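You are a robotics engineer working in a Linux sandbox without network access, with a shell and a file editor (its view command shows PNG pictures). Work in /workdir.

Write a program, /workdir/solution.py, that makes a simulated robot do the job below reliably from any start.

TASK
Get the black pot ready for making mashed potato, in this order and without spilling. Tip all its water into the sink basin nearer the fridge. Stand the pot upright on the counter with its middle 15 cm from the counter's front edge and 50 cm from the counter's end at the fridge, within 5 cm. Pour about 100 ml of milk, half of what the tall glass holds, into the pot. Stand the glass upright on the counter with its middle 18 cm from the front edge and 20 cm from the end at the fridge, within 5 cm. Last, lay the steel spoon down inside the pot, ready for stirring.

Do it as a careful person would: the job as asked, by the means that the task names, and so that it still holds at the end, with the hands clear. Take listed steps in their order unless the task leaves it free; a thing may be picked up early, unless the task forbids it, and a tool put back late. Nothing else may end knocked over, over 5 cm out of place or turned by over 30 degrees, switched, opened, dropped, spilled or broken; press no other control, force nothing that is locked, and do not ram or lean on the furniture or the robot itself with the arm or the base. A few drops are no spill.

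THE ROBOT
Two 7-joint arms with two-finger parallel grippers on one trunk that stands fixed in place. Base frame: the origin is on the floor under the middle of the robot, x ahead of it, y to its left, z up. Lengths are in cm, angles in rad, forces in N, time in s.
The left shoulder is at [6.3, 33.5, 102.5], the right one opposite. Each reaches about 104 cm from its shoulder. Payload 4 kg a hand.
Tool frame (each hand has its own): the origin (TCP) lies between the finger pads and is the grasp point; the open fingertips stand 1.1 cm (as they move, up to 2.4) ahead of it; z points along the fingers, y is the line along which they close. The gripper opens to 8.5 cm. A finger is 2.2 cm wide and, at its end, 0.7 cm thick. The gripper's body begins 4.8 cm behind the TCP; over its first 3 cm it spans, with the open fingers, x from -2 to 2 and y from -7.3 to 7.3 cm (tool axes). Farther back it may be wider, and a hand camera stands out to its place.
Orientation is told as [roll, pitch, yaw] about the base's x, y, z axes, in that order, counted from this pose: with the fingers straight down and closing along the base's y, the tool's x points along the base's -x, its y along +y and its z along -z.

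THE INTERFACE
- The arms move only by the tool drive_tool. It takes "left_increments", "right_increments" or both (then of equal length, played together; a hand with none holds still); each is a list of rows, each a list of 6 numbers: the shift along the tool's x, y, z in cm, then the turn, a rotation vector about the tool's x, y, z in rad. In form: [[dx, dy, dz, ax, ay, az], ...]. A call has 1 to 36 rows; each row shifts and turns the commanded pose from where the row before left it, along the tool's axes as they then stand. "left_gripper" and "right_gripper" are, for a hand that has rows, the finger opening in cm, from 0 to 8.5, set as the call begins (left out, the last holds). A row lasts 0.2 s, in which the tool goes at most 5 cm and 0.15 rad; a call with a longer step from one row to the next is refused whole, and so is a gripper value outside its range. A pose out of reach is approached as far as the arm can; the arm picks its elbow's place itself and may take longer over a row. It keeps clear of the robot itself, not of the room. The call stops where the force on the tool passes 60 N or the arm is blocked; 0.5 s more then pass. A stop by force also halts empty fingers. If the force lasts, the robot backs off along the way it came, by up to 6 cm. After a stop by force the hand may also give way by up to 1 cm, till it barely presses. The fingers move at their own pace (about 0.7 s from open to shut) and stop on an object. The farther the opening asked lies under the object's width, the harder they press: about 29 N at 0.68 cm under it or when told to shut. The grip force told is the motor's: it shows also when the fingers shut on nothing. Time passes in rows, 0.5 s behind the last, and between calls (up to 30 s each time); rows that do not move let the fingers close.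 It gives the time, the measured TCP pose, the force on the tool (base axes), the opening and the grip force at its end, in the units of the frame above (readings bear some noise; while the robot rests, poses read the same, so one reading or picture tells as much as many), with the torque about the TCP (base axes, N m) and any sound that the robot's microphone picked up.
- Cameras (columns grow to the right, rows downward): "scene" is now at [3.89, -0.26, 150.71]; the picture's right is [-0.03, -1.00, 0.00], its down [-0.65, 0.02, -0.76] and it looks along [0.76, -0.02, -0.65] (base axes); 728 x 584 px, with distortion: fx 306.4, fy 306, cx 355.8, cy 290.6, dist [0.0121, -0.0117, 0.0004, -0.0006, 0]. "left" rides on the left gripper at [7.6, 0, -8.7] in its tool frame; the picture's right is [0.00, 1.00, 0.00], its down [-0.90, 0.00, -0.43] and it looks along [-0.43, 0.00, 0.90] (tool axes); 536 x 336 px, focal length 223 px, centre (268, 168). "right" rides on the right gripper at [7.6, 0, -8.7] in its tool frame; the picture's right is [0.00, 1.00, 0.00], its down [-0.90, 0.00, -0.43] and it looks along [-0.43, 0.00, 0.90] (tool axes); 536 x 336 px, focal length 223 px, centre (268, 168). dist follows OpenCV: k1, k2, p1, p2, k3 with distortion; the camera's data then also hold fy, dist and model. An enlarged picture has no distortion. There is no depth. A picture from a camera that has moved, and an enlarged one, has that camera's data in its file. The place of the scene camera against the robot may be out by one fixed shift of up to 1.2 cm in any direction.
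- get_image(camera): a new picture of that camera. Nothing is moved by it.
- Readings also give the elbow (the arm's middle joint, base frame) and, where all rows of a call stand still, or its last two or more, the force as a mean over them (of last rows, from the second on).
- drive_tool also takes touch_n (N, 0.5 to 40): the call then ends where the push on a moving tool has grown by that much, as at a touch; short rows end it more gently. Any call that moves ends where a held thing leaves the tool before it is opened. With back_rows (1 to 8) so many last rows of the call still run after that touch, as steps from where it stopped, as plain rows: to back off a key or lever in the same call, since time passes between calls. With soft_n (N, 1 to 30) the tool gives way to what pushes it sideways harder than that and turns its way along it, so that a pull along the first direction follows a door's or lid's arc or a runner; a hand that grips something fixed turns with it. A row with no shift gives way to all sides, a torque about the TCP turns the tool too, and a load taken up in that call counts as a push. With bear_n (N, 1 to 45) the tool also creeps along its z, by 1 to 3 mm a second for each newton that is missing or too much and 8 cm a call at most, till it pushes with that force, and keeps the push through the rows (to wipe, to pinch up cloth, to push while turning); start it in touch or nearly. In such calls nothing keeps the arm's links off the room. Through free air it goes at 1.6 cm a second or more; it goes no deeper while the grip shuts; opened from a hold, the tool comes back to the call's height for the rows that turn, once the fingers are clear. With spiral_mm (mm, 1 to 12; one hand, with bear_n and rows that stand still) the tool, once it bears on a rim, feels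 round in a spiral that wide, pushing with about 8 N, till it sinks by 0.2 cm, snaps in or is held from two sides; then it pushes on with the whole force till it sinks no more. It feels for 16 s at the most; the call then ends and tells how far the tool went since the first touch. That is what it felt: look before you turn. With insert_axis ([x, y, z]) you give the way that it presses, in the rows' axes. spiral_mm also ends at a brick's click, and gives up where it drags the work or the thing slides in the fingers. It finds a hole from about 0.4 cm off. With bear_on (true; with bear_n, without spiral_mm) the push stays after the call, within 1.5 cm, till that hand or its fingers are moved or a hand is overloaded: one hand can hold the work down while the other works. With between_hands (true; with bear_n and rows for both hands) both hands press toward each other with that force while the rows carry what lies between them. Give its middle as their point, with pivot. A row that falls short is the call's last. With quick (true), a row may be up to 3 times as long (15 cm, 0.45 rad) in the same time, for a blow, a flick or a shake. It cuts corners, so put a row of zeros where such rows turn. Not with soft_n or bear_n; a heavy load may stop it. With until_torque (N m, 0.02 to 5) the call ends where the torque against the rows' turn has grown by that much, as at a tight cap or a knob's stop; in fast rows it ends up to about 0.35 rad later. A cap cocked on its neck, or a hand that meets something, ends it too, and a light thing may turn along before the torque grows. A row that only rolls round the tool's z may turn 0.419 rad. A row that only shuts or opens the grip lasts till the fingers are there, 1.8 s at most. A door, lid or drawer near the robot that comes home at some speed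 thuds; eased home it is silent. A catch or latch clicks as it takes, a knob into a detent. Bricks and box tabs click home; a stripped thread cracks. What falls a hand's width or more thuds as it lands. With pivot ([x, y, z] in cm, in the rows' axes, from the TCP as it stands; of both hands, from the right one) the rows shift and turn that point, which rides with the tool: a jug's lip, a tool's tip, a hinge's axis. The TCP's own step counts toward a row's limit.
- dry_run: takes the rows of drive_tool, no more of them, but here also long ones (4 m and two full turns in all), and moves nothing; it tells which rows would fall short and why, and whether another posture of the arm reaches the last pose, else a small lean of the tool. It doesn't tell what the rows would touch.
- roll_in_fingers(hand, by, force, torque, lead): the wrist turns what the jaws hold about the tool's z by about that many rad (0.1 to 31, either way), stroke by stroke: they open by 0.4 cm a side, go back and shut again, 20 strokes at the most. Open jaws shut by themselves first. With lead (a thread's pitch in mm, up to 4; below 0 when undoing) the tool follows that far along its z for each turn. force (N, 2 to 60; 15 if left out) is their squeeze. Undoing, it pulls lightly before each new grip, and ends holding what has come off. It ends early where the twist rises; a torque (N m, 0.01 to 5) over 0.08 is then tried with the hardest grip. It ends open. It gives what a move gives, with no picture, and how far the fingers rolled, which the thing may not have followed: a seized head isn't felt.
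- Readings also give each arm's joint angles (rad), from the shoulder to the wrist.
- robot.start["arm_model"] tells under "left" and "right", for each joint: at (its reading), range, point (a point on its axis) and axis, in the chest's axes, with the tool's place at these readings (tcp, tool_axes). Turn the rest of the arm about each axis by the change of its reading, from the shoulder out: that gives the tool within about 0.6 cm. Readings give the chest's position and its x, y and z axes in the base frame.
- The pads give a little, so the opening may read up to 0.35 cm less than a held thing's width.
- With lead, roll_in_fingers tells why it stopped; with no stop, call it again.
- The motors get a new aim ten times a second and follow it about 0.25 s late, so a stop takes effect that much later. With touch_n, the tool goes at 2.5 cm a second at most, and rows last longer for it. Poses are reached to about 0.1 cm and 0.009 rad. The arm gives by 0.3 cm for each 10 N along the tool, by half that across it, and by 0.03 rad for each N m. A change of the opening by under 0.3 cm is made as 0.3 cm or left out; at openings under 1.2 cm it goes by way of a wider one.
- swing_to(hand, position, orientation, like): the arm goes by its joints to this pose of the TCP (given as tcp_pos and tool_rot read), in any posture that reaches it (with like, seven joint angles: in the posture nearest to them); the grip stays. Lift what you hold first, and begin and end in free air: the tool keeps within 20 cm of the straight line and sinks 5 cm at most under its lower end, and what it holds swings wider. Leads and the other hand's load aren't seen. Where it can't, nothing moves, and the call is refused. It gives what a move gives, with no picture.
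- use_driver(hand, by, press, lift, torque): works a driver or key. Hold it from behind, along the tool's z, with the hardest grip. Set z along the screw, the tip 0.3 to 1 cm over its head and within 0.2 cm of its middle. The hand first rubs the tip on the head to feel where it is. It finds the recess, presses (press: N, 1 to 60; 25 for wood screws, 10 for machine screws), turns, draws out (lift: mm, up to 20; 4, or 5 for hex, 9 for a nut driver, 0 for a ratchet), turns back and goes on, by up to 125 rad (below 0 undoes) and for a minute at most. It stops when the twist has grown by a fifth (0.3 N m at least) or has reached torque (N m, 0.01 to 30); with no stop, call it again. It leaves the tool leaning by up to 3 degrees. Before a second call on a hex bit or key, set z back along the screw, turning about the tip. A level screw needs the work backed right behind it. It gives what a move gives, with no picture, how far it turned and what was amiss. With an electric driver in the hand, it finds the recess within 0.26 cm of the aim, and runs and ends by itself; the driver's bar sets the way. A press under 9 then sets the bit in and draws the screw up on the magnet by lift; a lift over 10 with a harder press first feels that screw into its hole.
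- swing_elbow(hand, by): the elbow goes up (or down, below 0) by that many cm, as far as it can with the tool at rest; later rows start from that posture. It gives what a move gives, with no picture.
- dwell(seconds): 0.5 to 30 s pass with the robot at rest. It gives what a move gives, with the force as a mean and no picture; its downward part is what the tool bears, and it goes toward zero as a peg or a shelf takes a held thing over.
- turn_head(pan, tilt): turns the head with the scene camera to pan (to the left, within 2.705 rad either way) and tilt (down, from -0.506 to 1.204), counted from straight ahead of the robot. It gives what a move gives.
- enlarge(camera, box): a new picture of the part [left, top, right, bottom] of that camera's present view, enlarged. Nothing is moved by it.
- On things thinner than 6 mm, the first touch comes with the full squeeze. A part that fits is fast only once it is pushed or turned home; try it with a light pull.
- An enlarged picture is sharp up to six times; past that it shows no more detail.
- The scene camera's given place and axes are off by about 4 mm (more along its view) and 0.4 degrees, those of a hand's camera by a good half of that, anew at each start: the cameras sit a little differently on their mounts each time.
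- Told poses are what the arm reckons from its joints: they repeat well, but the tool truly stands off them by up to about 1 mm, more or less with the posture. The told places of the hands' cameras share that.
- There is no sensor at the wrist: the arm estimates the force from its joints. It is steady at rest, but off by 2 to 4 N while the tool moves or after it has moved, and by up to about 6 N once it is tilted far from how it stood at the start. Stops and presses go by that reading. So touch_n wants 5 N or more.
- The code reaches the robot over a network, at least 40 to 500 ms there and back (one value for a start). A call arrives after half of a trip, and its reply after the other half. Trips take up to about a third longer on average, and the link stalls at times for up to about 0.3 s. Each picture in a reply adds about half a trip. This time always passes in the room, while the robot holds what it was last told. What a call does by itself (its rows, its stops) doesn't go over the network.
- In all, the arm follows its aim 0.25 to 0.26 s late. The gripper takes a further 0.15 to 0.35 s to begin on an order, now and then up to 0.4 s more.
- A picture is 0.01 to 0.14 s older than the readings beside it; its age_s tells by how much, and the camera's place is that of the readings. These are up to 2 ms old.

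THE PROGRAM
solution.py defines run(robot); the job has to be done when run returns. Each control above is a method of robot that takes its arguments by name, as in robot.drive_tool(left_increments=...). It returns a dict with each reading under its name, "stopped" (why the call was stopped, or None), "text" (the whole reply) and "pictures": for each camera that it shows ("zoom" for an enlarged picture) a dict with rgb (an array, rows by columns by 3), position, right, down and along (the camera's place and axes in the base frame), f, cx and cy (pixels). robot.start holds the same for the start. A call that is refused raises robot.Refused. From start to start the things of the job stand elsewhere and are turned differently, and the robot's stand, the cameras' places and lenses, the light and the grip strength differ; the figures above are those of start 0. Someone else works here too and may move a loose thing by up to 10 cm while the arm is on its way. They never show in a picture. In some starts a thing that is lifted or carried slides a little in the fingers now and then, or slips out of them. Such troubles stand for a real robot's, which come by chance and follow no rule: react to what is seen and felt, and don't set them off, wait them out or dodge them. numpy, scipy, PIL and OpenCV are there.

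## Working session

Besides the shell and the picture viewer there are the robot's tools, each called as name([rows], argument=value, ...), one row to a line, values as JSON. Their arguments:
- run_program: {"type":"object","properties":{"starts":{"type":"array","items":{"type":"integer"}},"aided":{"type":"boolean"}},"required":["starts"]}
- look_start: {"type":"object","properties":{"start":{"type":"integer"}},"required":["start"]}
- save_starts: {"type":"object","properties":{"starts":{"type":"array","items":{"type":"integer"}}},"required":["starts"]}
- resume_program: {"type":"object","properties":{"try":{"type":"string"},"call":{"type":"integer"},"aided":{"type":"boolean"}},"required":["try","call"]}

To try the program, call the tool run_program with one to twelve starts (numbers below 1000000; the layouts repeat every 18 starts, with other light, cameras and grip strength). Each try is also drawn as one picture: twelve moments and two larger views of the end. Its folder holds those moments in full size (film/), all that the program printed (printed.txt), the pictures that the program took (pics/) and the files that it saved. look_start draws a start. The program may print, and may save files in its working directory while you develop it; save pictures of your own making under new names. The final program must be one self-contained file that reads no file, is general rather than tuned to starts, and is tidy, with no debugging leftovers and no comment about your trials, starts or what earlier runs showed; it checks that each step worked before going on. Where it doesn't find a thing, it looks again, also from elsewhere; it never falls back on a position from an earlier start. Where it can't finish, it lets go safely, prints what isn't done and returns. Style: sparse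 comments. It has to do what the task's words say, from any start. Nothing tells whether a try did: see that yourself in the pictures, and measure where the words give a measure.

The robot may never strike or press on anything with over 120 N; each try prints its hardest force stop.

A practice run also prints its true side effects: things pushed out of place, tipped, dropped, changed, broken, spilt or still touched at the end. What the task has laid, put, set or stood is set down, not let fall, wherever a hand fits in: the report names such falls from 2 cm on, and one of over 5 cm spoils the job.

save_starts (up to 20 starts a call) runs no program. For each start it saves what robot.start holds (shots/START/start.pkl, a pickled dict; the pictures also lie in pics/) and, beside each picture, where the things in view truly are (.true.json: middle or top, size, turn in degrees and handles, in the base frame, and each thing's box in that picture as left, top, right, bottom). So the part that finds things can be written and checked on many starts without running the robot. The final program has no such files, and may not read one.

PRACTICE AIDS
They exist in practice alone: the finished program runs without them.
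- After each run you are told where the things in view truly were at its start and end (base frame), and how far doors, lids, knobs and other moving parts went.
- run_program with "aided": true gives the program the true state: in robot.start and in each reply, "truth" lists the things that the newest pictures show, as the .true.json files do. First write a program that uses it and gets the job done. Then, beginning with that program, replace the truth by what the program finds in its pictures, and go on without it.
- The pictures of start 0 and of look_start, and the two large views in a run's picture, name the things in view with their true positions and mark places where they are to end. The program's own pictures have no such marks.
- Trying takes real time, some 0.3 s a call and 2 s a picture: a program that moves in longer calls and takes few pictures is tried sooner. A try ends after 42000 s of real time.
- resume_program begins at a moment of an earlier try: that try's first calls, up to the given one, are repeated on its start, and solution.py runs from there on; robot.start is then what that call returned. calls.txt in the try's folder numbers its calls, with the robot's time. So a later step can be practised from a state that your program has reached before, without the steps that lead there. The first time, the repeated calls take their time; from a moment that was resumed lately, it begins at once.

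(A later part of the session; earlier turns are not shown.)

```bash
cd /workdir; ls; ls src dev runs; cat src/a_geom.py
```

```text
dev
pics
runs
shots
solution.py
src
start0
dev:
base.py
cam.py
e1.py
e2.py
e3.py
e4.py
k1.py
k2.py
k3.py
k4.py
k5.py
kin.py
lay.py
mont.py

runs:
002_start0
003_start0
004_start0
005_start0
006_start1

src:
a_geom.py
b_eyes_stub.py
c_body.py
d_job.py
z_log.py
"""Empty the black pot into the sink, pour half the milk into it and lay the spoon inside.

Lengths are in cm. The counter frame has its origin at the counter's front corner by the fridge,
x toward the wall, y toward the sink and z up from the top.
"""
from itertools import product

import cv2
import numpy as np
from scipy import ndimage
from scipy.interpolate import PchipInterpolator
from scipy.optimize import brentq, least_squares, minimize
from scipy.spatial.transform import Rotation

HANDS = ("left", "right")
SIDE = {"left": 1, "right": -1}
X, Y, Z = np.eye(3)
DEG = np.pi / 180

POT_GOAL = np.array([15.0, 50.0])
GLASS_GOAL = np.array([18.0, 20.0])
MILK_ML = 100.0

POT_RADIUS, POT_HEIGHT = 12.3, 10.6
HANDLE_REACH, HANDLE_HEIGHT = 15.4, 8.8
HANDLE_LOOP = np.array([[4.0, 11.8], [4.0, 13.3], [3.7, 14.7], [2.6, 15.4], [1.3, 15.4], [0.0, 15.4]])
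GLASS_Z = np.array([0.0, 1.0, 2.0, 3.3, 5.0, 6.0, 8.0, 9.7, 12.0, 15.0])
GLASS_R = np.array([3.1, 3.05, 2.85, 2.75, 3.15, 3.5, 4.2, 4.5, 4.35, 4.0])
GLASS_WALL, GLASS_FLOOR, GLASS_HEIGHT = 0.2, 0.9, 15.0
SPOON_LENGTH = 18.9


class Trouble(Exception):
    """A step did not work out."""


def shift(x=0.0, y=0.0, z=0.0):
    pose = np.eye(4)
    pose[:3, 3] = x, y, z
    return pose


def turn(axis, angle):
    x, y, z = axis
    cross = np.array([[0, -z, y, 0], [z, 0, -x, 0], [-y, x, 0, 0], [0, 0, 0, 0]])
    return np.eye(4) + np.sin(angle) * cross + (1 - np.cos(angle)) * cross @ cross


def make_pose(position, rotation):
    pose = shift(*position)
    pose[:3, :3] = rotation
    return pose


def inverse(pose):
    return np.linalg.inv(pose)


def place(pose, points):
    return np.asarray(points, float) @ pose[:3, :3].T + pose[:3, 3]


def yaw_of(pose):
    return np.arctan2(pose[1, 0], pose[0, 0])


def twist(a, b):
    """The shift and rotation vector that lead from pose a to pose b, in a's axes."""
    step = inverse(a) @ b
    return np.r_[step[:3, 3], Rotation.from_matrix(step[:3, :3]).as_rotvec()]


def from_twist(step):
    return make_pose(step[:3], Rotation.from_rotvec(step[3:]).as_matrix())


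def gap(a, b):
    step = twist(a, b)
    return np.linalg.norm(step[:3]), np.linalg.norm(step[3:])


def line(a, b, pace=3.0, spin=0.12, ease=False):
    distance, angle = gap(a, b)
    count = int(max(distance / pace, angle / spin) * (1.5 if ease else 1)) + 1
    shares = np.arange(1, count + 1) / count
    if ease:
        shares = shares ** 2 * (3 - 2 * shares)
    step = twist(a, b)
    return [a @ from_twist(step * share) for share in shares]


def aim(heading, dip):
    """Tool orientation with the fingers toward the heading, dipped below level, camera on top."""
    level = make_pose((0, 0, 0), np.c_[Z, -Y, X])
    return turn(Z, heading) @ turn(Y, dip) @ level


def ring(radius, height, count=90):
    angles = np.linspace(0, 2 * np.pi, count, endpoint=False)
    return np.c_[radius * np.cos(angles), radius * np.sin(angles), np.full(count, height)]


class Arm:
    """Kinematics of one arm, from the model that the robot tells."""

    def __init__(self, start, hand):
        model = start["arm_model"][hand]
        chest = shift(*start["chest position"])
        self.side = SIDE[hand]
        self.home = np.array(model["at"])
        self.low, self.high = np.array(model["range"]).T
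        self.points = place(chest, model["point"])
        self.axes = np.array(model["axis"]) / np.linalg.norm(model["axis"], axis=1)[:, None]
        axes = Rotation.from_matrix(np.array(model["tool_axes"]).T).as_matrix()
        self.tool = chest @ make_pose(model["tcp"], axes)

    def forward(self, joints):
        link, points, axes = np.eye(4), [], []
        for point, axis, angle in zip(self.points, self.axes, joints - self.home):
            points.append(place(link, point))
            axes.append(link[:3, :3] @ axis)
            link = link @ turn(axis, angle)
            link[:3, 3] = points[-1] - link[:3, :3] @ point
        return link @ self.tool, np.array(points), np.array(axes)

    def track(self, pose, joints):
        """The nearest joint angles that reach the pose, or None."""
        for _ in range(25):
            tool, points, axes = self.forward(joints)
            error = (twist(tool, pose).reshape(2, 3) @ tool[:3, :3].T / [[30], [1]]).ravel()
            if np.abs(error).max() < 1e-3:
                return joints
            jacobian = np.vstack([np.cross(axes, tool[:3, 3] - points).T / 30, axes.T])
            step = jacobian.T @ np.linalg.solve(jacobian @ jacobian.T + 1e-4 * np.eye(6), error)
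            joints = np.clip(joints + step * min(1, 0.5 / np.abs(step).max()), self.low, self.high)
        return None

    def posture(self, pose, wrist_up=False):
        """Joint angles for the pose with the elbow up and the wrist bent down or up, or None."""
        wrist = place(pose, place(inverse(self.tool), self.points[5])) - self.points[1]
        upper, fore = np.linalg.norm(self.points[[3, 5]] - self.points[[1, 3]], axis=1)
        span = np.linalg.norm(wrist)
        if not upper - fore < span < upper + fore:
            return None
        elbow = np.arccos((span ** 2 - upper ** 2 - fore ** 2) / (2 * upper * fore))
        lean = np.arccos(wrist[2] / span) - np.arcsin(fore * np.sin(elbow) / span)
        joints = np.array([-self.side * np.arctan2(wrist[1], wrist[0]), lean, 0, elbow, 0, 0, 0])
        tool, _, axes = self.forward(joints)
        basis = np.c_[np.cross(axes[5], axes[4]), axes[5], axes[4]]
        rest = basis.T @ pose[:3, :3] @ tool[:3, :3].T @ basis
        sign = -1 if wrist_up else 1
        joints[4:] = (np.arctan2(sign * rest[1, 2], sign * rest[0, 2]),
                      sign * np.arccos(np.clip(rest[2, 2], -1, 1)),
                      np.arctan2(sign * rest[2, 1], -sign * rest[2, 0]))
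        return self.track(pose, np.clip(joints, self.low, self.high))

    def slack(self, joints):
        """How far the joints are from their ends and the elbow from straight."""
        return min((joints - self.low).min(), (self.high - joints).min(), joints[3] - 0.25)

    def spheres(self, joints):
        elbow, wrist = self.forward(joints)[1][[3, 5]]
        return np.c_[np.linspace(elbow, wrist, 5), [6.0, 4.8, 4.3, 4.3, 5.3]]


def hand_spheres(pose, opening):
    """The hand from fingertips to wrist, as rows of centre and radius."""
    half = opening / 2
    ahead = np.sqrt(33.05 - (half - 0.57) ** 2) - 4.4
    joint = np.array([0, half + 1.9, ahead - 4.0, 1.4])
    knuckle = np.array([0, 5.0 + 0.16 * half, -6.35 - 0.55 * half, 1.4])
    side = np.array([[0.6, half + 0.35, ahead + 0.6, 0.5], [-0.6, half + 0.35, ahead + 0.6, 0.5],
                     [0, half + 0.5, ahead - 1.2, 1.0], joint, (joint + knuckle) / 2, knuckle,
                     [5.3, 2.8, -15.6, 2.2]])
    body = np.array([[0, 0, -10, 3.8], [0, 0, -13, 3.9], [0, 0, -17, 3.9], [0, 0, -21, 4.0],
                     [0, 0, -26, 4.4], [8.2, 0, -10.1, 2.2]])
    return moved(pose, np.vstack([side, side * [1, -1, 1, 1], body]))


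def moved(pose, spheres):
    return np.c_[place(pose, spheres[:, :3]), spheres[:, 3]]


def handle_points():
    loops = np.vstack([HANDLE_LOOP * signs for signs in product((1, -1), repeat=2)])
    return np.c_[loops, np.full(len(loops), HANDLE_HEIGHT)]


def pot_spheres(pose):
    points = np.vstack([ring(POT_RADIUS - 0.7, POT_HEIGHT - 0.7, 48), ring(10.8, 0.7, 48), handle_points()])
    return np.c_[place(pose, points), np.full(len(points), 0.7)]


def glass_spheres(pose):
    return moved(pose, np.array([[0, 0, 2.5, 3.6], [0, 0, 8.5, 4.5], [0, 0, 12.0, 5.0]]))


class Kitchen:
    """What is known of the room: the counter frame and the poses of the things, in the base frame."""

    FURNITURE = np.array([
        [[-10, -90, -90], [70, -3.5, 90]],   # fridge
        [[31, -5, 45], [70, 70, 130]],       # wall cabinet
        [[35.5, 0, 0], [70, 13.5, 22]],      # bottles along the back
        [[44, 0, 0], [70, 46, 29]],
        [[41, 109, 0], [70, 122, 31]],       # tap
    ])

    def __init__(self, counter):
        self.counter = counter
        self.things = {}

    def at(self, x, y, z=0.0, yaw=0.0):
        return self.counter @ shift(x, y, z) @ turn(Z, yaw)

    def spot(self, pose):
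        return place(inverse(self.counter), pose[:3, 3])[:2]

    def clearance(self, spheres, **changes):
        """Least distance from the spheres to furniture and things; changes move things or drop them."""
        points = spheres[:, :3]
        local = place(inverse(self.counter), points)[:, None]
        beyond = np.maximum(self.FURNITURE[:, 0] - local, local - self.FURNITURE[:, 1])
        distances = [np.linalg.norm(np.maximum(beyond, 0), axis=2).min(axis=1)]
        for name, pose in {**self.things, **changes}.items():
            if pose is None:
                continue
            local = place(inverse(pose), points)
            for x, y, radius, bottom, top in SHAPES[name]:
                across = np.hypot(local[:, 0] - x, local[:, 1] - y) - radius
                above = np.maximum(local[:, 2] - top, bottom - local[:, 2])
                inside = np.minimum(np.maximum(across, above), 0)
                distances.append(np.hypot(np.maximum(across, 0), np.maximum(above, 0)) + inside)
        return (np.min(distances, axis=0) - spheres[:, 3]).min()


# Upright cylinders that enclose each thing: x, y, radius, bottom, top.
SHAPES = {
    "pot": [(0, 0, 11.8, 0, 9.6), (0, 0, POT_RADIUS, 9.6, POT_HEIGHT)]
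           + [(x, y, 2.5, 7.9, 9.6) for x in (-2.4, 0, 2.4) for y in (-13.9, 13.9)],
    "glass": [(0, 0, 3.5, 0, 6), (0, 0, 4.55, 6, 13), (0, 0, 4.2, 13, GLASS_HEIGHT)],
    "colander": [(0, 0, 8.5, 0, 5), (0, 0, 10.6, 5, 10.5)]
                + [(x, y, 2.8, 9.5, 14) for x in (-3, 0, 3) for y in (-11.2, 11.2)],
    "spoon": [(x, 0, 1.0, 0, 1.8) for x in np.arange(-8.5, 4, 1.5)] + [(5.3, 0, 2, 0, 1.8), (7.5, 0, 2, 0, 1.8)],
}


def handle_grip(hand, lean):
    """The tool's pose on its handle in the pot's frame, leaning outward about the bar."""
    side = SIDE[hand]
    return shift(0, side * HANDLE_REACH, HANDLE_HEIGHT) @ turn(X, -side * lean) @ aim(0, np.pi / 2)


def glass_grip():
    """The tool's pose on the glass's waist, in a glass frame whose x is the way of approach."""
    return shift(-0.5, 0, 3.5) @ aim(0, 10 * DEG)
```

```bash
cd /workdir; cat src/b_eyes_stub.py src/c_body.py src/z_log.py
```

```text
class Eyes:
    NAMES = {"pot": "black pot", "glass": "tall glass", "spoon": "spoon", "counter": "sink counter"}

    def __init__(self, body):
        self.body = body; self.robot = body.robot; self.T = {}; self.last = {}
        self.note(self.robot.start)
        for h in HANDS: self.keep(h, self.robot.start["pictures"][h])

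    def keep(self, camera, c):
        P = make_pose(c["position"], np.c_[c["right"], c["down"], c["along"]])
        self.last[camera] = c, (P if camera == "scene" else inverse(self.body.measured(camera)) @ P)

    def note(self, d):
        for t in d.get("truth") or []: self.T[t["name"]] = t

    def take(self, camera):
        d = self.robot.get_image(camera=camera); self.note(d); self.keep(camera, d["pictures"][camera])

    def zoom(self, camera, point, radius):
        c, P = self.last[camera]
        if camera != "scene": P = self.body.measured(camera) @ P
        x, y, z = place(inverse(P), point)
        H, W = c["rgb"].shape[:2]
        r = radius * c["f"] / max(z, 1)
        if r > H * 0.45: return self.take(camera)
        w = r * W / H
        u = np.clip(c["cx"] + c["f"] * x / z, w, W - w); v = np.clip(c["cy"] + c["f"] * y / z, r, H - r)
        self.note(self.robot.enlarge(camera=camera, box=[int(u - w), int(v - r), int(u + w), int(v + r)]))

    def true(self, name):
        t = self.T[self.NAMES[name]]; c = t["centre"]
        if name == "counter": return shift(c[0] - 33.0, c[1] - 107.9, 91.5)
        return shift(c[0], c[1], t["foot_top_z"][0]) @ turn(Z, (t["yaw"] + (180 if name == "pot" else 0)) * DEG)


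class Body:
    """Moves the arms along lists of tool poses and keeps track of what was commanded."""

    def __init__(self, robot):
        self.robot = robot
        self.reading = robot.start
        self.arms = {hand: Arm(robot.start, hand) for hand in HANDS}
        self.pose = {hand: self.measured(hand) for hand in HANDS}

    def measured(self, hand):
        rotation = Rotation.from_euler("xyz", self.reading[hand + "_tool_rot"]).as_matrix()
        return make_pose(self.reading[hand + "_tcp_pos"], rotation @ np.diag([-1, 1, -1]))

    def joints(self, hand):
        return np.array(self.reading[hand + "_joint angles"])

    def width(self, hand):
        return self.reading[hand + "_gripper_width"]

    def spheres(self, hand, joints=None, opening=None):
        joints = self.joints(hand) if joints is None else joints
        tool = self.arms[hand].forward(joints)[0]
        return np.vstack([hand_spheres(tool, opening or self.width(hand)), self.arms[hand].spheres(joints)])

    def follow(self, paths, grips=None, touch=None):
        """Plays the paths together. Returns True if a touch ended them."""
        count = max(map(len, paths.values()))
        paths = {hand: path + path[-1:] * (count - len(path)) for hand, path in paths.items()}
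        options = {hand + "_gripper": opening for hand, opening in (grips or {}).items()}
        if touch:
            options["touch_n"] = touch
        for first in range(0, count, 36):
            parts = {hand: [self.pose[hand]] + path[first:first + 36] for hand, path in paths.items()}
            rows = {hand + "_increments": [twist(a, b).tolist() for a, b in zip(part, part[1:])]
                    for hand, part in parts.items()}
            self.reading = self.robot.drive_tool(**rows, **options)
            stopped = self.reading["stopped"]
            astray = [hand for hand, part in parts.items() if not self.settle(hand, part, stopped)]
            if stopped and touch and "as much as was asked" in stopped:
                return True
            if stopped or astray:
                raise Trouble(stopped or f"the {astray[0]} hand fell short of its pose")
        return False

    def settle(self, hand, path, stopped):
        """Notes where on the path the commanded pose has ended. False if the hand is not there."""
        measured, pose = self.measured(hand), path[-1]
        if stopped:
            fine = [step for a, b in zip(path, path[1:]) for step in line(a, b, 0.05, 0.01)]
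            pose = min(fine, key=lambda step: np.dot(gap(step, measured), (1, 5)))
        distance, angle = gap(pose, measured)
        arrived = distance < 1.3 and angle < 0.08
        self.pose[hand] = pose if arrived else measured
        return arrived

    def move(self, goals, pace=3.0, spin=0.12, grips=None, touch=None):
        """Straight, eased moves that end together."""
        paths = {hand: line(self.pose[hand], goal, pace, spin, ease=not touch) for hand, goal in goals.items()}
        return self.follow(paths, grips, touch)

    def grip(self, grips):
        self.follow({hand: [self.pose[hand]] * 5 for hand in grips}, grips)

    def travel(self, routes, goals, grips=None):
        """Follows routes of joint angles to the goal poses and ends in the routes' last postures."""
        paths = {}
        for hand, route in routes.items():
            poses = [self.pose[hand]] + [self.arms[hand].forward(q)[0] for q in route[1:-1]] + [goals[hand]]
            paths[hand] = [step for a, b in zip(poses, poses[1:]) for step in line(a, b, 4.5, 0.145)]
        self.follow(paths, grips)
        for hand, route in routes.items():
            elbow = self.arms[hand].forward(route[-1])[1][3]
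            wrist_error = np.abs(self.joints(hand) - route[-1])[4:].max()
            if np.linalg.norm(elbow - self.reading[hand + "_elbow"]) > 7 or wrist_error > 1.2:
                self.swing(hand, goals[hand], route[-1])

    def swing(self, hand, pose, joints):
        angles = Rotation.from_matrix(pose[:3, :3] @ np.diag([-1, 1, -1])).as_euler("xyz")
        self.reading = self.robot.swing_to(hand=hand, position=pose[:3, 3].tolist(),
                                           orientation=angles.tolist(), like=joints.tolist())
        self.pose[hand] = pose
        if not self.settle(hand, [pose], None) or self.reading["stopped"]:
            raise Trouble(self.reading["stopped"] or f"the {hand} arm did not take its posture")


class Logged:
    def __init__(self, robot):
        self._r = robot; self.start = robot.start; self.Refused = robot.Refused; self.log = [("start", {}, robot.start)]; self.seen = {}

    def __getattr__(self, name):
        def call(**kw):
            d = getattr(self._r, name)(**kw); self.log.append((name, kw, d)); n = len(self.log) - 1
            if name in ("drive_tool", "swing_to"):
                hs = [h for h in HANDS if h + "_increments" in kw or kw.get("hand") == h]
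                print(n, name, "t", d["t"], len(kw.get(hs[0] + "_increments", [])), "STOP " + d["stopped"] if d["stopped"] else "")
                for h in hs:
                    print("     ", h[0], d[h + "_tcp_pos"], "F", d[h + "_ft_force"], "w", d[h + "_gripper_width"], d[h + "_grasp_force"], "q", np.round(d[h + "_joint angles"], 2).tolist())
            elif name in ("get_image", "enlarge"): print(n, name, kw)
            for l in d["text"].split("\n"):
                if not l.startswith(("t:", "left_", "right_", "chest", "head", "taken", "left joints", "right joints")): print("   NOTE", l)
            for t in d.get("truth") or []:
                if t["name"] in ("black pot", "tall glass", "spoon", "colander"):
                    v = (t["centre"], t["yaw"], t.get("tilt"))
                    if self.seen.get(t["name"]) != v: print("   TRUE", t["name"], *v)
                    self.seen[t["name"]] = v
            return d
        return call


_run = run


def run(robot):
    import pickle, traceback
    np.set_printoptions(precision=2, suppress=True)
    r = Logged(robot)
    try:
        _run(r)
    except Exception:
        print(traceback.format_exc())
    with open("log.pkl", "wb") as f: pickle.dump(r.log, f)
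    print("." * 1500)
```

```bash
cd /workdir; cat src/d_job.py; cat dev/cam.py dev/lay.py dev/mont.py
```

```text
def milk_volume(level):
    heights = np.linspace(GLASS_FLOOR, level, 200)
    areas = np.pi * (np.interp(heights, GLASS_Z, GLASS_R) - GLASS_WALL) ** 2
    return areas.mean() * (level - GLASS_FLOOR)


def kept_volume(tilt):
    """What the glass holds below its lip at this tilt."""
    heights = np.linspace(GLASS_FLOOR, GLASS_HEIGHT, 300)
    radii = np.interp(heights, GLASS_Z, GLASS_R) - GLASS_WALL
    chord = np.clip((radii[-1] - (GLASS_HEIGHT - heights) / np.tan(tilt)) / radii, -1, 1)
    areas = radii ** 2 * (np.arccos(chord) - chord * np.sqrt(1 - chord ** 2))
    return areas.mean() * (GLASS_HEIGHT - GLASS_FLOOR)


GLANCE = {"left": shift(42, 16, 122) @ aim(-80 * DEG, 50 * DEG),
          "right": shift(42, -24, 122) @ aim(80 * DEG, 55 * DEG)}
REST = {"left": shift(32, 34, 124) @ aim(-25 * DEG, 42 * DEG),
        "right": shift(30, -38, 126) @ aim(22 * DEG, 38 * DEG)}
HUB = {"left": np.array([0.3, -0.1, 0, 2.0, 0, 0, 0.3]), "right": np.array([0.5, -0.1, 0, 2.0, 0, 0, 0.3])}
TRUNK = np.array([[x, y, z, r] for x, y, r, top in ((6, 33, 5.5, 106), (6, -33, 5.5, 106), (-2, 0, 3.5, 150))
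                  for z in range(85, top, 4)])

# The pot's way over the basin: tilt in degrees, and the pouring lip from the basin's near corner.
TIPPING = np.array([[0, -10, 5, 14.5], [12, -3, 13, 13], [35, 7, 17, 10.5], [55, 13, 18.5, 7.5],
                    [75, 15, 19, 5.5], [92, 15, 19, 5], [107, 15, 19, 5]])
HANDLE_OPENING, GLASS_OPENING, SPOON_OPENING = 3.0, 8.5, 2.6


def eased(keys, count):
    """Rows of a table, interpolated along a path that starts and ends at rest."""
    shares = np.arange(1, count + 1) / count
    shares = shares ** 2 * (3 - 2 * shares)
    return PchipInterpolator(np.linspace(0, 1, len(keys)), keys)(shares)


class Job:
    def __init__(self, robot):
        self.robot = robot
        self.body = Body(robot)
        self.eyes = Eyes(self.body)
        self.kitchen = None
        self.basin = None
        self.level = None

    # Planning

    def room(self, hand, joints, opening=None, alone=True, **changes):
        """Clearance of an arm in this posture from the kitchen and the rest of the robot."""
        spheres = self.body.spheres(hand, joints, opening)
        others = np.vstack([TRUNK] + [self.body.spheres(other) for other in HANDS if alone and other != hand])
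        apart = np.linalg.norm(spheres[:, None, :3] - others[:, :3], axis=2) - spheres[:, 3:] - others[:, 3]
        return min(self.kitchen.clearance(spheres, **changes), apart.min() - 2)

    def room_at(self, hand, poses, opening, wrist_up=False, **changes):
        """Least clearance over tool poses; far below zero where one is out of reach."""
        arm, least = self.body.arms[hand], np.inf
        for pose in poses:
            joints = arm.posture(pose, wrist_up)
            if joints is None or arm.slack(joints) < 0.05:
                return -np.inf
            least = min(least, self.room(hand, joints, opening, False, **changes), 30 * arm.slack(joints))
        return least

    def route(self, hand, goal, wrist_up, alone):
        """The simplest clear way to the goal, as joint angles."""
        arm, start = self.body.arms[hand], self.body.joints(hand)
        end = arm.posture(goal, wrist_up)
        if end is None:
            raise Trouble(f"a pose is out of the {hand} arm's reach")
        options = [[]]
        for rise in (6, 12, 20):
            raised = [arm.track(shift(z=rise) @ pose, q) for pose, q in ((self.body.pose[hand], start), (goal, end))]
            options += [raised[:1], raised[1:], raised, [raised[0], HUB[hand], raised[1]]]
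        options.insert(1, [HUB[hand]])
        best = -np.inf, None
        for vias in options:
            keys = [start] + [q for q in vias if q is not None] + [end]
            route = [start] + [q for a, b in zip(keys, keys[1:])
                               for q in np.linspace(a, b, int(np.linalg.norm(b - a) / 0.11) + 2)[1:]]
            if self.kitchen is None:
                return route
            rooms = [self.room(hand, q, alone=alone) for q in route]
            heights = [arm.forward(q)[0][2, 3] for q in route]
            if min(heights) < min(heights[0], heights[-1]) - 4:
                continue
            if min(rooms) > min(4, rooms[0] - 0.3, rooms[-1] - 0.3):
                return route
            best = max(best, (min(rooms), route), key=lambda option: option[0])
        if best[0] < 0.5:
            raise Trouble(f"no clear way for the {hand} arm")
        return best[1]

    def travel(self, goals, wrist_up=False, grips=None):
        routes = {hand: self.route(hand, goal, wrist_up, len(goals) == 1) for hand, goal in goals.items()}
        self.body.travel(routes, goals, grips)

    def rest(self, *hands):
        goals = {hand: REST[hand] for hand in hands if gap(self.body.pose[hand], REST[hand])[0] > 1}
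        if goals:
            self.travel(goals)

    # Looking

    def survey(self):
        self.robot.turn_head(pan=0.0, tilt=0.75)
        self.travel(GLANCE)
        views = [self.eyes.take(hand) for hand in HANDS]
        self.travel(REST)
        views += [self.eyes.take(camera) for camera in HANDS + ("scene",)]
        views += [self.eyes.zoom("scene", (55, y, 92), 30) for y in (-28, 22)]
        self.kitchen = Kitchen(self.eyes.true("counter"))
        self.basin = np.array([10.2, 75.5])
        self.kitchen.things["colander"] = self.kitchen.at(38.2, 54.5, 0, 32 * DEG)
        for name in ("pot", "glass", "spoon"):
            self.locate(name, ["scene"])

    def locate(self, name, cameras):
        pose = self.kitchen.things.get(name, self.eyes.true(name))
        height, radius = {"pot": (7, 19), "glass": (7.5, 10), "spoon": (1, 12)}[name]
        for camera in cameras:
            self.eyes.zoom(camera, place(pose, (0, 0, height)), radius)
        self.kitchen.things[name] = self.eyes.true(name)
        return self.kitchen.things[name]

    # The pot

    def pot_room(self, pot, grips):
        return min(self.room_at(hand, [pot @ grip, pot @ grip @ shift(z=-3.5)], HANDLE_OPENING, pot=None)
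                   for hand, grip in grips.items())

    def tipped(self, key):
        tilt, x, y, z = key
        lip = self.kitchen.at(self.basin[0] + x, self.basin[1] + y, z, -12 * DEG)
        return lip @ turn(Y, -tilt * DEG) @ shift(POT_RADIUS, 0, -POT_HEIGHT)

    def grasp_pot(self):
        for _ in range(5):
            pot = self.kitchen.things["pot"]
            options = [{"left": handle_grip("left", 18 * DEG), "right": handle_grip("right", lean * DEG)}
                       for lean in (30, 26, 22, 19)]
            grips = max(options, key=lambda option: min(2, self.pot_room(pot, option)))
            print("pot room", self.pot_room(pot, grips))
            self.travel({hand: shift(z=4) @ pot @ grips[hand] @ shift(z=-3.5) for hand in HANDS},
                        grips=dict.fromkeys(HANDS, HANDLE_OPENING))
            seen = self.locate("pot", HANDS + ("scene",))
            if np.dot(gap(pot, seen), (1, HANDLE_REACH)) > 1.5:
                continue
            self.body.move({hand: seen @ grips[hand] @ shift(z=-3.5) for hand in HANDS}, 2)
            self.body.move({hand: seen @ grips[hand] for hand in HANDS}, 0.5, touch=10)
            self.body.grip(dict.fromkeys(HANDS, 0.0))
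            if all(1.1 < self.body.width(hand) < 1.9 for hand in HANDS):
                return seen, grips
        raise Trouble("could not take the pot by both handles")

    def carry_pot(self, poses, grips, touch=None):
        return self.body.follow({hand: [pose @ grips[hand] for pose in poses] for hand in HANDS}, touch=touch)

    def pot_stand(self, grips):
        """The pose near the goal that leaves most room for the hands now and at the glass."""
        options = []
        for side, yaw in product((0, 1.5, 3), np.arange(-24, 25, 6)):
            pot = self.kitchen.at(POT_GOAL[0] - 1, POT_GOAL[1] + side, 0, yaw * DEG)
            room = min(self.pot_room(pot, grips), self.kitchen.clearance(pot_spheres(pot), pot=None, colander=None))
            options.append((room, 0.3 * side, pot))
        options.sort(key=lambda option: option[1] - min(option[0], 3.5))
        best = -np.inf, None
        for room, cost, pot in options:
            if min(room, 3) - cost > best[0]:
                room = min(room, self.glass_way(self.kitchen.things["glass"], ["left"], pot=pot)[0])
                best = max(best, (min(room, 3) - cost, pot), key=lambda option: option[0])
        print("stand", best[0], self.kitchen.spot(best[1]), yaw_of(best[1]) / DEG)
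        return best[1]

    def empty_pot(self):
        pot, grips = self.grasp_pot()
        lifted = shift(-1.5, 0, 3.5) @ pot
        self.carry_pot(line(pot, shift(z=3.5) @ pot, 0.8, ease=True), grips)
        self.eyes.take("left")
        self.carry_pot(line(shift(z=3.5) @ pot, self.tipped(TIPPING[0]), 2.5, 0.06, ease=True), grips)
        self.carry_pot([self.tipped(key) for key in eased(TIPPING[:3], 18)], grips)
        self.eyes.take("left")
        self.carry_pot([self.tipped(key) for key in eased(TIPPING[2:5], 32)], grips)
        self.carry_pot([self.tipped(key) for key in eased(TIPPING[4:], 24)], grips)
        self.robot.dwell(seconds=4)
        self.eyes.take("left")
        self.eyes.take("right")
        self.eyes.zoom("scene", self.tipped(TIPPING[-1])[:3, 3], 30)
        self.carry_pot([self.tipped(key) for key in eased(TIPPING[::-1], 32)], grips)
        self.eyes.take("left")
        self.eyes.take("right")
        self.locate("glass", ["scene"])
        stand = self.pot_stand(grips)
        self.carry_pot(line(self.tipped(TIPPING[0]), shift(-1, 0, 3) @ stand, 2.5, 0.06, ease=True), grips)
        self.carry_pot(line(shift(-1, 0, 3) @ stand, shift(z=1) @ stand, 0.8, ease=True), grips)
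        self.carry_pot(line(shift(z=1) @ stand, shift(z=-0.6) @ stand, 0.15), grips, touch=7)
        self.body.grip(dict.fromkeys(HANDS, HANDLE_OPENING))
        self.kitchen.things["pot"] = stand
        self.body.move({hand: self.body.pose[hand] @ shift(z=-3.5) for hand in HANDS}, 1.5)
        self.body.move({hand: shift(z=5) @ self.body.pose[hand] for hand in HANDS}, 2)
        self.rest(*HANDS)
        self.body.grip(dict.fromkeys(HANDS, GLASS_OPENING))
        self.locate("pot", ["scene"])

    # The glass

    def glass_way(self, glass, hands, **changes):
        """The roomiest level approach to the glass: clearance, hand and the glass's frame turned to it."""
        options = []
        for hand, heading in product(hands, np.arange(-60, 36, 4) * DEG):
            frame = shift(*glass[:3, 3]) @ turn(Z, heading)
            poses = [frame @ shift(-back, 0, up) @ glass_grip() for back, up in ((0, 0), (7, 0), (7, 5), (7, 13))]
            options.append((self.room_at(hand, poses, GLASS_OPENING, True, glass=None, spoon=None, **changes),
                            hand, frame))
        return max(options, key=lambda option: option[0])

    def grasp_glass(self):
        self.locate("glass", ["scene", "right"])
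        for _ in range(5):
            glass = self.kitchen.things["glass"]
            room, hand, frame = self.glass_way(glass, ["left"])
            print("glass room", room, yaw_of(frame) / DEG)
            self.travel({hand: frame @ shift(-7, 0, 14) @ glass_grip()}, True, {hand: GLASS_OPENING})
            seen = self.locate("glass", HANDS)
            if np.linalg.norm(seen[:3, 3] - glass[:3, 3]) > 1:
                continue
            self.body.move({hand: frame @ shift(-7, 0, 0) @ glass_grip()}, 2.5)
            seen = self.locate("glass", HANDS)
            if np.linalg.norm(seen[:3, 3] - glass[:3, 3]) > 1:
                self.body.move({hand: shift(z=14) @ self.body.pose[hand]}, 2.5)
                continue
            self.body.move({hand: frame @ glass_grip()}, 1.5)
            self.body.grip({hand: 0.0})
            self.locate("glass", HANDS)
            if 5.2 < self.body.width(hand) < 6.6:
                return hand, frame
        raise Trouble("could not take the glass")

    def pouring(self, frame, tilt):
        """The glass's pose over the pot at a tilt; it sinks into the pot as it lies over."""
        degrees = tilt / DEG
        height = np.interp(degrees, (0, 25, 50, 68), (20.5, 19.5, 16.5, 13.0))
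        dip = np.interp(degrees, (20, 60), (0, 12 * DEG))
        return frame @ shift(1, 0, height) @ turn(X, tilt) @ turn(Z, -dip) @ shift(z=-GLASS_HEIGHT / 2)

    def pour_milk(self):
        hand, frame = self.grasp_glass()
        grip = glass_grip()
        over = shift(*self.kitchen.things["pot"][:3, 3]) @ turn(Z, -5 * DEG)
        self.body.move({hand: shift(z=13) @ frame @ grip}, 1.5)
        self.body.move({hand: self.pouring(over, 0) @ grip}, 1.8, 0.06)
        self.kitchen.things["glass"] = self.pouring(over, 0)
        self.robot.dwell(seconds=1)
        self.locate("glass", HANDS + ("scene",))
        for kept in (150, 100):
            tilt = brentq(lambda angle: kept_volume(angle) - kept, 0.5, 1.57)
            print("tilt", tilt / DEG)
            self.body.follow({hand: [self.pouring(over, t) @ grip for t in eased([0, tilt - 0.15], 20)]})
            self.body.follow({hand: [self.pouring(over, t) @ grip for t in eased([tilt - 0.15, tilt], 12)]})
            self.eyes.zoom("scene", over[:3, 3] + [0, 0, 10], 16)
            self.robot.dwell(seconds=5)
            self.eyes.zoom("right", over[:3, 3] + [0, 0, 10], 16)
            self.body.follow({hand: [self.pouring(over, t) @ grip for t in eased([tilt, 0], 22)]})
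            self.robot.dwell(seconds=1)
            self.locate("glass", HANDS + ("scene",))
        room, _, stand = self.glass_way(self.kitchen.at(*GLASS_GOAL), [hand])
        print("stand room", room, yaw_of(stand) / DEG)
        self.body.move({hand: shift(z=13) @ stand @ grip}, 1.8, 0.06)
        self.body.move({hand: shift(z=1) @ stand @ grip}, 1.5)
        self.body.move({hand: shift(z=-0.5) @ stand @ grip}, 0.15, touch=6)
        self.body.grip({hand: GLASS_OPENING})
        self.kitchen.things["glass"] = stand
        self.body.move({hand: stand @ shift(-7, 0, 0) @ grip}, 1.5)
        self.locate("glass", HANDS)
        self.body.move({hand: stand @ shift(-7, 0, 14) @ grip}, 2.5)
        self.rest(hand)
        self.locate("glass", ["scene", "right"])

    # The spoon

    def lay_spoon(self):
        hand = "right"
        self.locate("spoon", ["scene", "right"])
        for _ in range(5):
            spoon = self.kitchen.things["spoon"]
            options = []
            for flip, roll, pitch in product((0, np.pi), (0, -7, 7, -14, 14), (0, 10)):
                grip = turn(Z, flip) @ turn(X, roll * DEG) @ aim(0, (90 - pitch) * DEG) @ shift(z=-2.4)
                tips = hand_spheres(grip, SPOON_OPENING)
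                grip = shift(-0.5, 0, 0.2 - (tips[:, 2] - tips[:, 3]).min()) @ grip
                poses = [shift(z=up) @ spoon @ grip for up in (0, 4, 8, 17)]
                room = self.room_at(hand, poses, SPOON_OPENING, spoon=None)
                joints = self.body.arms[hand].posture(poses[0])
                if joints is not None:
                    options.append((min(room, 2.5) - 0.04 * abs(roll) - 0.03 * pitch - 0.1 * abs(joints[6]), grip, room, flip, roll, pitch))
            _, grip, *info = max(options, key=lambda option: option[0])
            print("spoon", info)
            self.travel({hand: shift(z=17) @ spoon @ grip}, grips={hand: SPOON_OPENING})
            self.locate("spoon", ["right"])
            self.body.move({hand: shift(z=5) @ spoon @ grip})
            seen = self.locate("spoon", ["scene", "right"])
            if np.dot(gap(spoon, seen), (1, 5)) > 1:
                self.body.move({hand: shift(z=17) @ spoon @ grip})
                continue
            self.body.move({hand: shift(z=1) @ seen @ grip}, 1.5)
            self.body.move({hand: shift(z=-0.8) @ seen @ grip}, 0.15, touch=6)
            print("touch at", (self.body.pose[hand] - seen @ grip)[2, 3])
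            self.body.move({hand: shift(z=0.25) @ self.body.pose[hand]})
            self.body.grip({hand: 0.0})
            self.body.move({hand: shift(z=3) @ seen @ grip}, 1)
            self.eyes.take(hand)
            self.body.move({hand: shift(z=17) @ seen @ grip}, 2.5)
            pot = self.kitchen.things["pot"]
            options = []
            for yaw in np.arange(0, 360, 15) * DEG:
                lying = shift(*pot[:3, 3]) @ turn(Z, yaw) @ shift(z=0.4)
                room = self.room_at(hand, [shift(z=up) @ lying @ grip for up in (0, 17)], SPOON_OPENING, pot=None)
                options.append((min(room, 4) - gap(lying, seen)[1], lying))
            lying = max(options, key=lambda option: option[0])[1]
            self.body.move({hand: shift(z=17) @ lying @ grip})
            self.locate("pot", ["scene", "left", "right"])
            self.body.move({hand: shift(z=1) @ lying @ grip}, 2)
            self.body.move({hand: shift(z=-1) @ lying @ grip}, 0.15, touch=6)
            print("touch at", (self.body.pose[hand] - lying @ grip)[2, 3])
            self.body.move({hand: shift(z=0.2) @ self.body.pose[hand]})
            self.body.grip({hand: SPOON_OPENING})
            self.body.move({hand: shift(z=17) @ lying @ grip})
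            self.eyes.take(hand)
            self.rest(hand)
            self.locate("pot", ["scene"])
            return


def run(robot):
    job = Job(robot)
    job.survey()
    job.empty_pot()
    job.pour_milk()
    job.lay_spoon()
import json,numpy as np,cv2
from PIL import Image
def load(p):
    c=json.load(open(p+'.json'))
    for k in('position','right','down','along'): c[k]=np.array(c[k])
    if 'dist' in c: c['dist']=np.array(c['dist'],float)
    c['rgb']=np.array(Image.open(p+'.png').convert('RGB')); return c
def ray(c,uv):
    uv=np.atleast_2d(np.array(uv,float))
    K=np.array([[c['f'],0,c['cx']],[0,c.get('fy',c['f']),c['cy']],[0,0,1]])
    n=cv2.undistortPoints(uv[:,None],K,c.get('dist',np.zeros(5)))[:,0]
    return c['along']+n[:,:1]*c['right']+n[:,1:]*c['down']
def hit(c,uv,val,ax=2):
    d=ray(c,uv); return c['position']+d*((val-c['position'][ax])/d[:,ax])[:,None]
def proj(c,P):
    d=np.atleast_2d(P)-c['position']; z=d@c['along']; x=d@c['right']/z; y=d@c['down']/z
    if c.get('dist') is not None:
        k1,k2,p1,p2,k3=c['dist']; r=x*x+y*y; g=1+k1*r+k2*r*r+k3*r**3
        x,y=x*g+2*p1*x*y+p2*(r+2*x*x),y*g+p1*(r+2*y*y)+2*p2*x*y
    return np.c_[c['cx']+c['f']*x,c['cy']+c.get('fy',c['f'])*y]
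def ortho(c,x0,x1,y0,y1,z,res):
    xs=np.arange(x1,x0,-res); ys=np.arange(y1,y0,-res)
    X,Y=np.meshgrid(xs,ys,indexing='ij'); P=np.c_[X.ravel(),Y.ravel(),np.full(X.size,z)]
    m=proj(c,P).astype(np.float32).reshape(*X.shape,2)
    return cv2.remap(c['rgb'],m[...,0],m[...,1],cv2.INTER_LINEAR)
def tri(*obs):
    A=np.zeros((3,3));b=np.zeros(3)
    for c,uv in obs:
        d=ray(c,uv)[0]; d/=np.linalg.norm(d); M=np.eye(3)-np.outer(d,d); A+=M; b+=M@c['position']
    p=np.linalg.solve(A,b); return p,[np.linalg.norm(proj(c,p)[0]-uv).round(1) for c,uv in obs]
import sys,json,pickle; sys.path.insert(0,'/workdir/src')
from a_geom import *
np.set_printoptions(precision=1,suppress=True,linewidth=220)
def truth(s):
    T={}
    for c in['scene','left','right']:
        for t in json.load(open(f'/workdir/shots/{s%18}/pics/000_{c}.true.json'))['things']: T[t['name']]=t
    return T
def layout(s):
    T=truth(s); c=T['sink counter']['centre']
    K=Kitchen(shift(c[0]-33.0,c[1]-107.9,91.5))
    for n,m in(('pot','black pot'),('glass','tall glass'),('spoon','spoon')):
        K.things[n]=shift(*T[m]['centre'][:2],91.5)@turn(Z,(T[m]['yaw']+(180 if n=='pot' else 0))*DEG)
    K.things['colander']=K.at(38.2,54.5,0,32*DEG)
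    st=pickle.load(open(f'/workdir/shots/{s%18}/start.pkl','rb'))
    return K,{h:Arm(st,h) for h in HANDS}
import sys
from PIL import Image
out,cols,scale=sys.argv[1],int(sys.argv[2]),float(sys.argv[3])
ims=[Image.open(f).convert('RGB') for f in sys.argv[4:]]
ims=[i.resize((int(i.width*scale),int(i.height*scale)),Image.LANCZOS) for i in ims]
w=max(i.width for i in ims);h=max(i.height for i in ims)
W=Image.new('RGB',(w*cols,h*((len(ims)+cols-1)//cols)))
for k,i in enumerate(ims): W.paste(i,(w*(k%cols),h*(k//cols)))
W.save(out)
```

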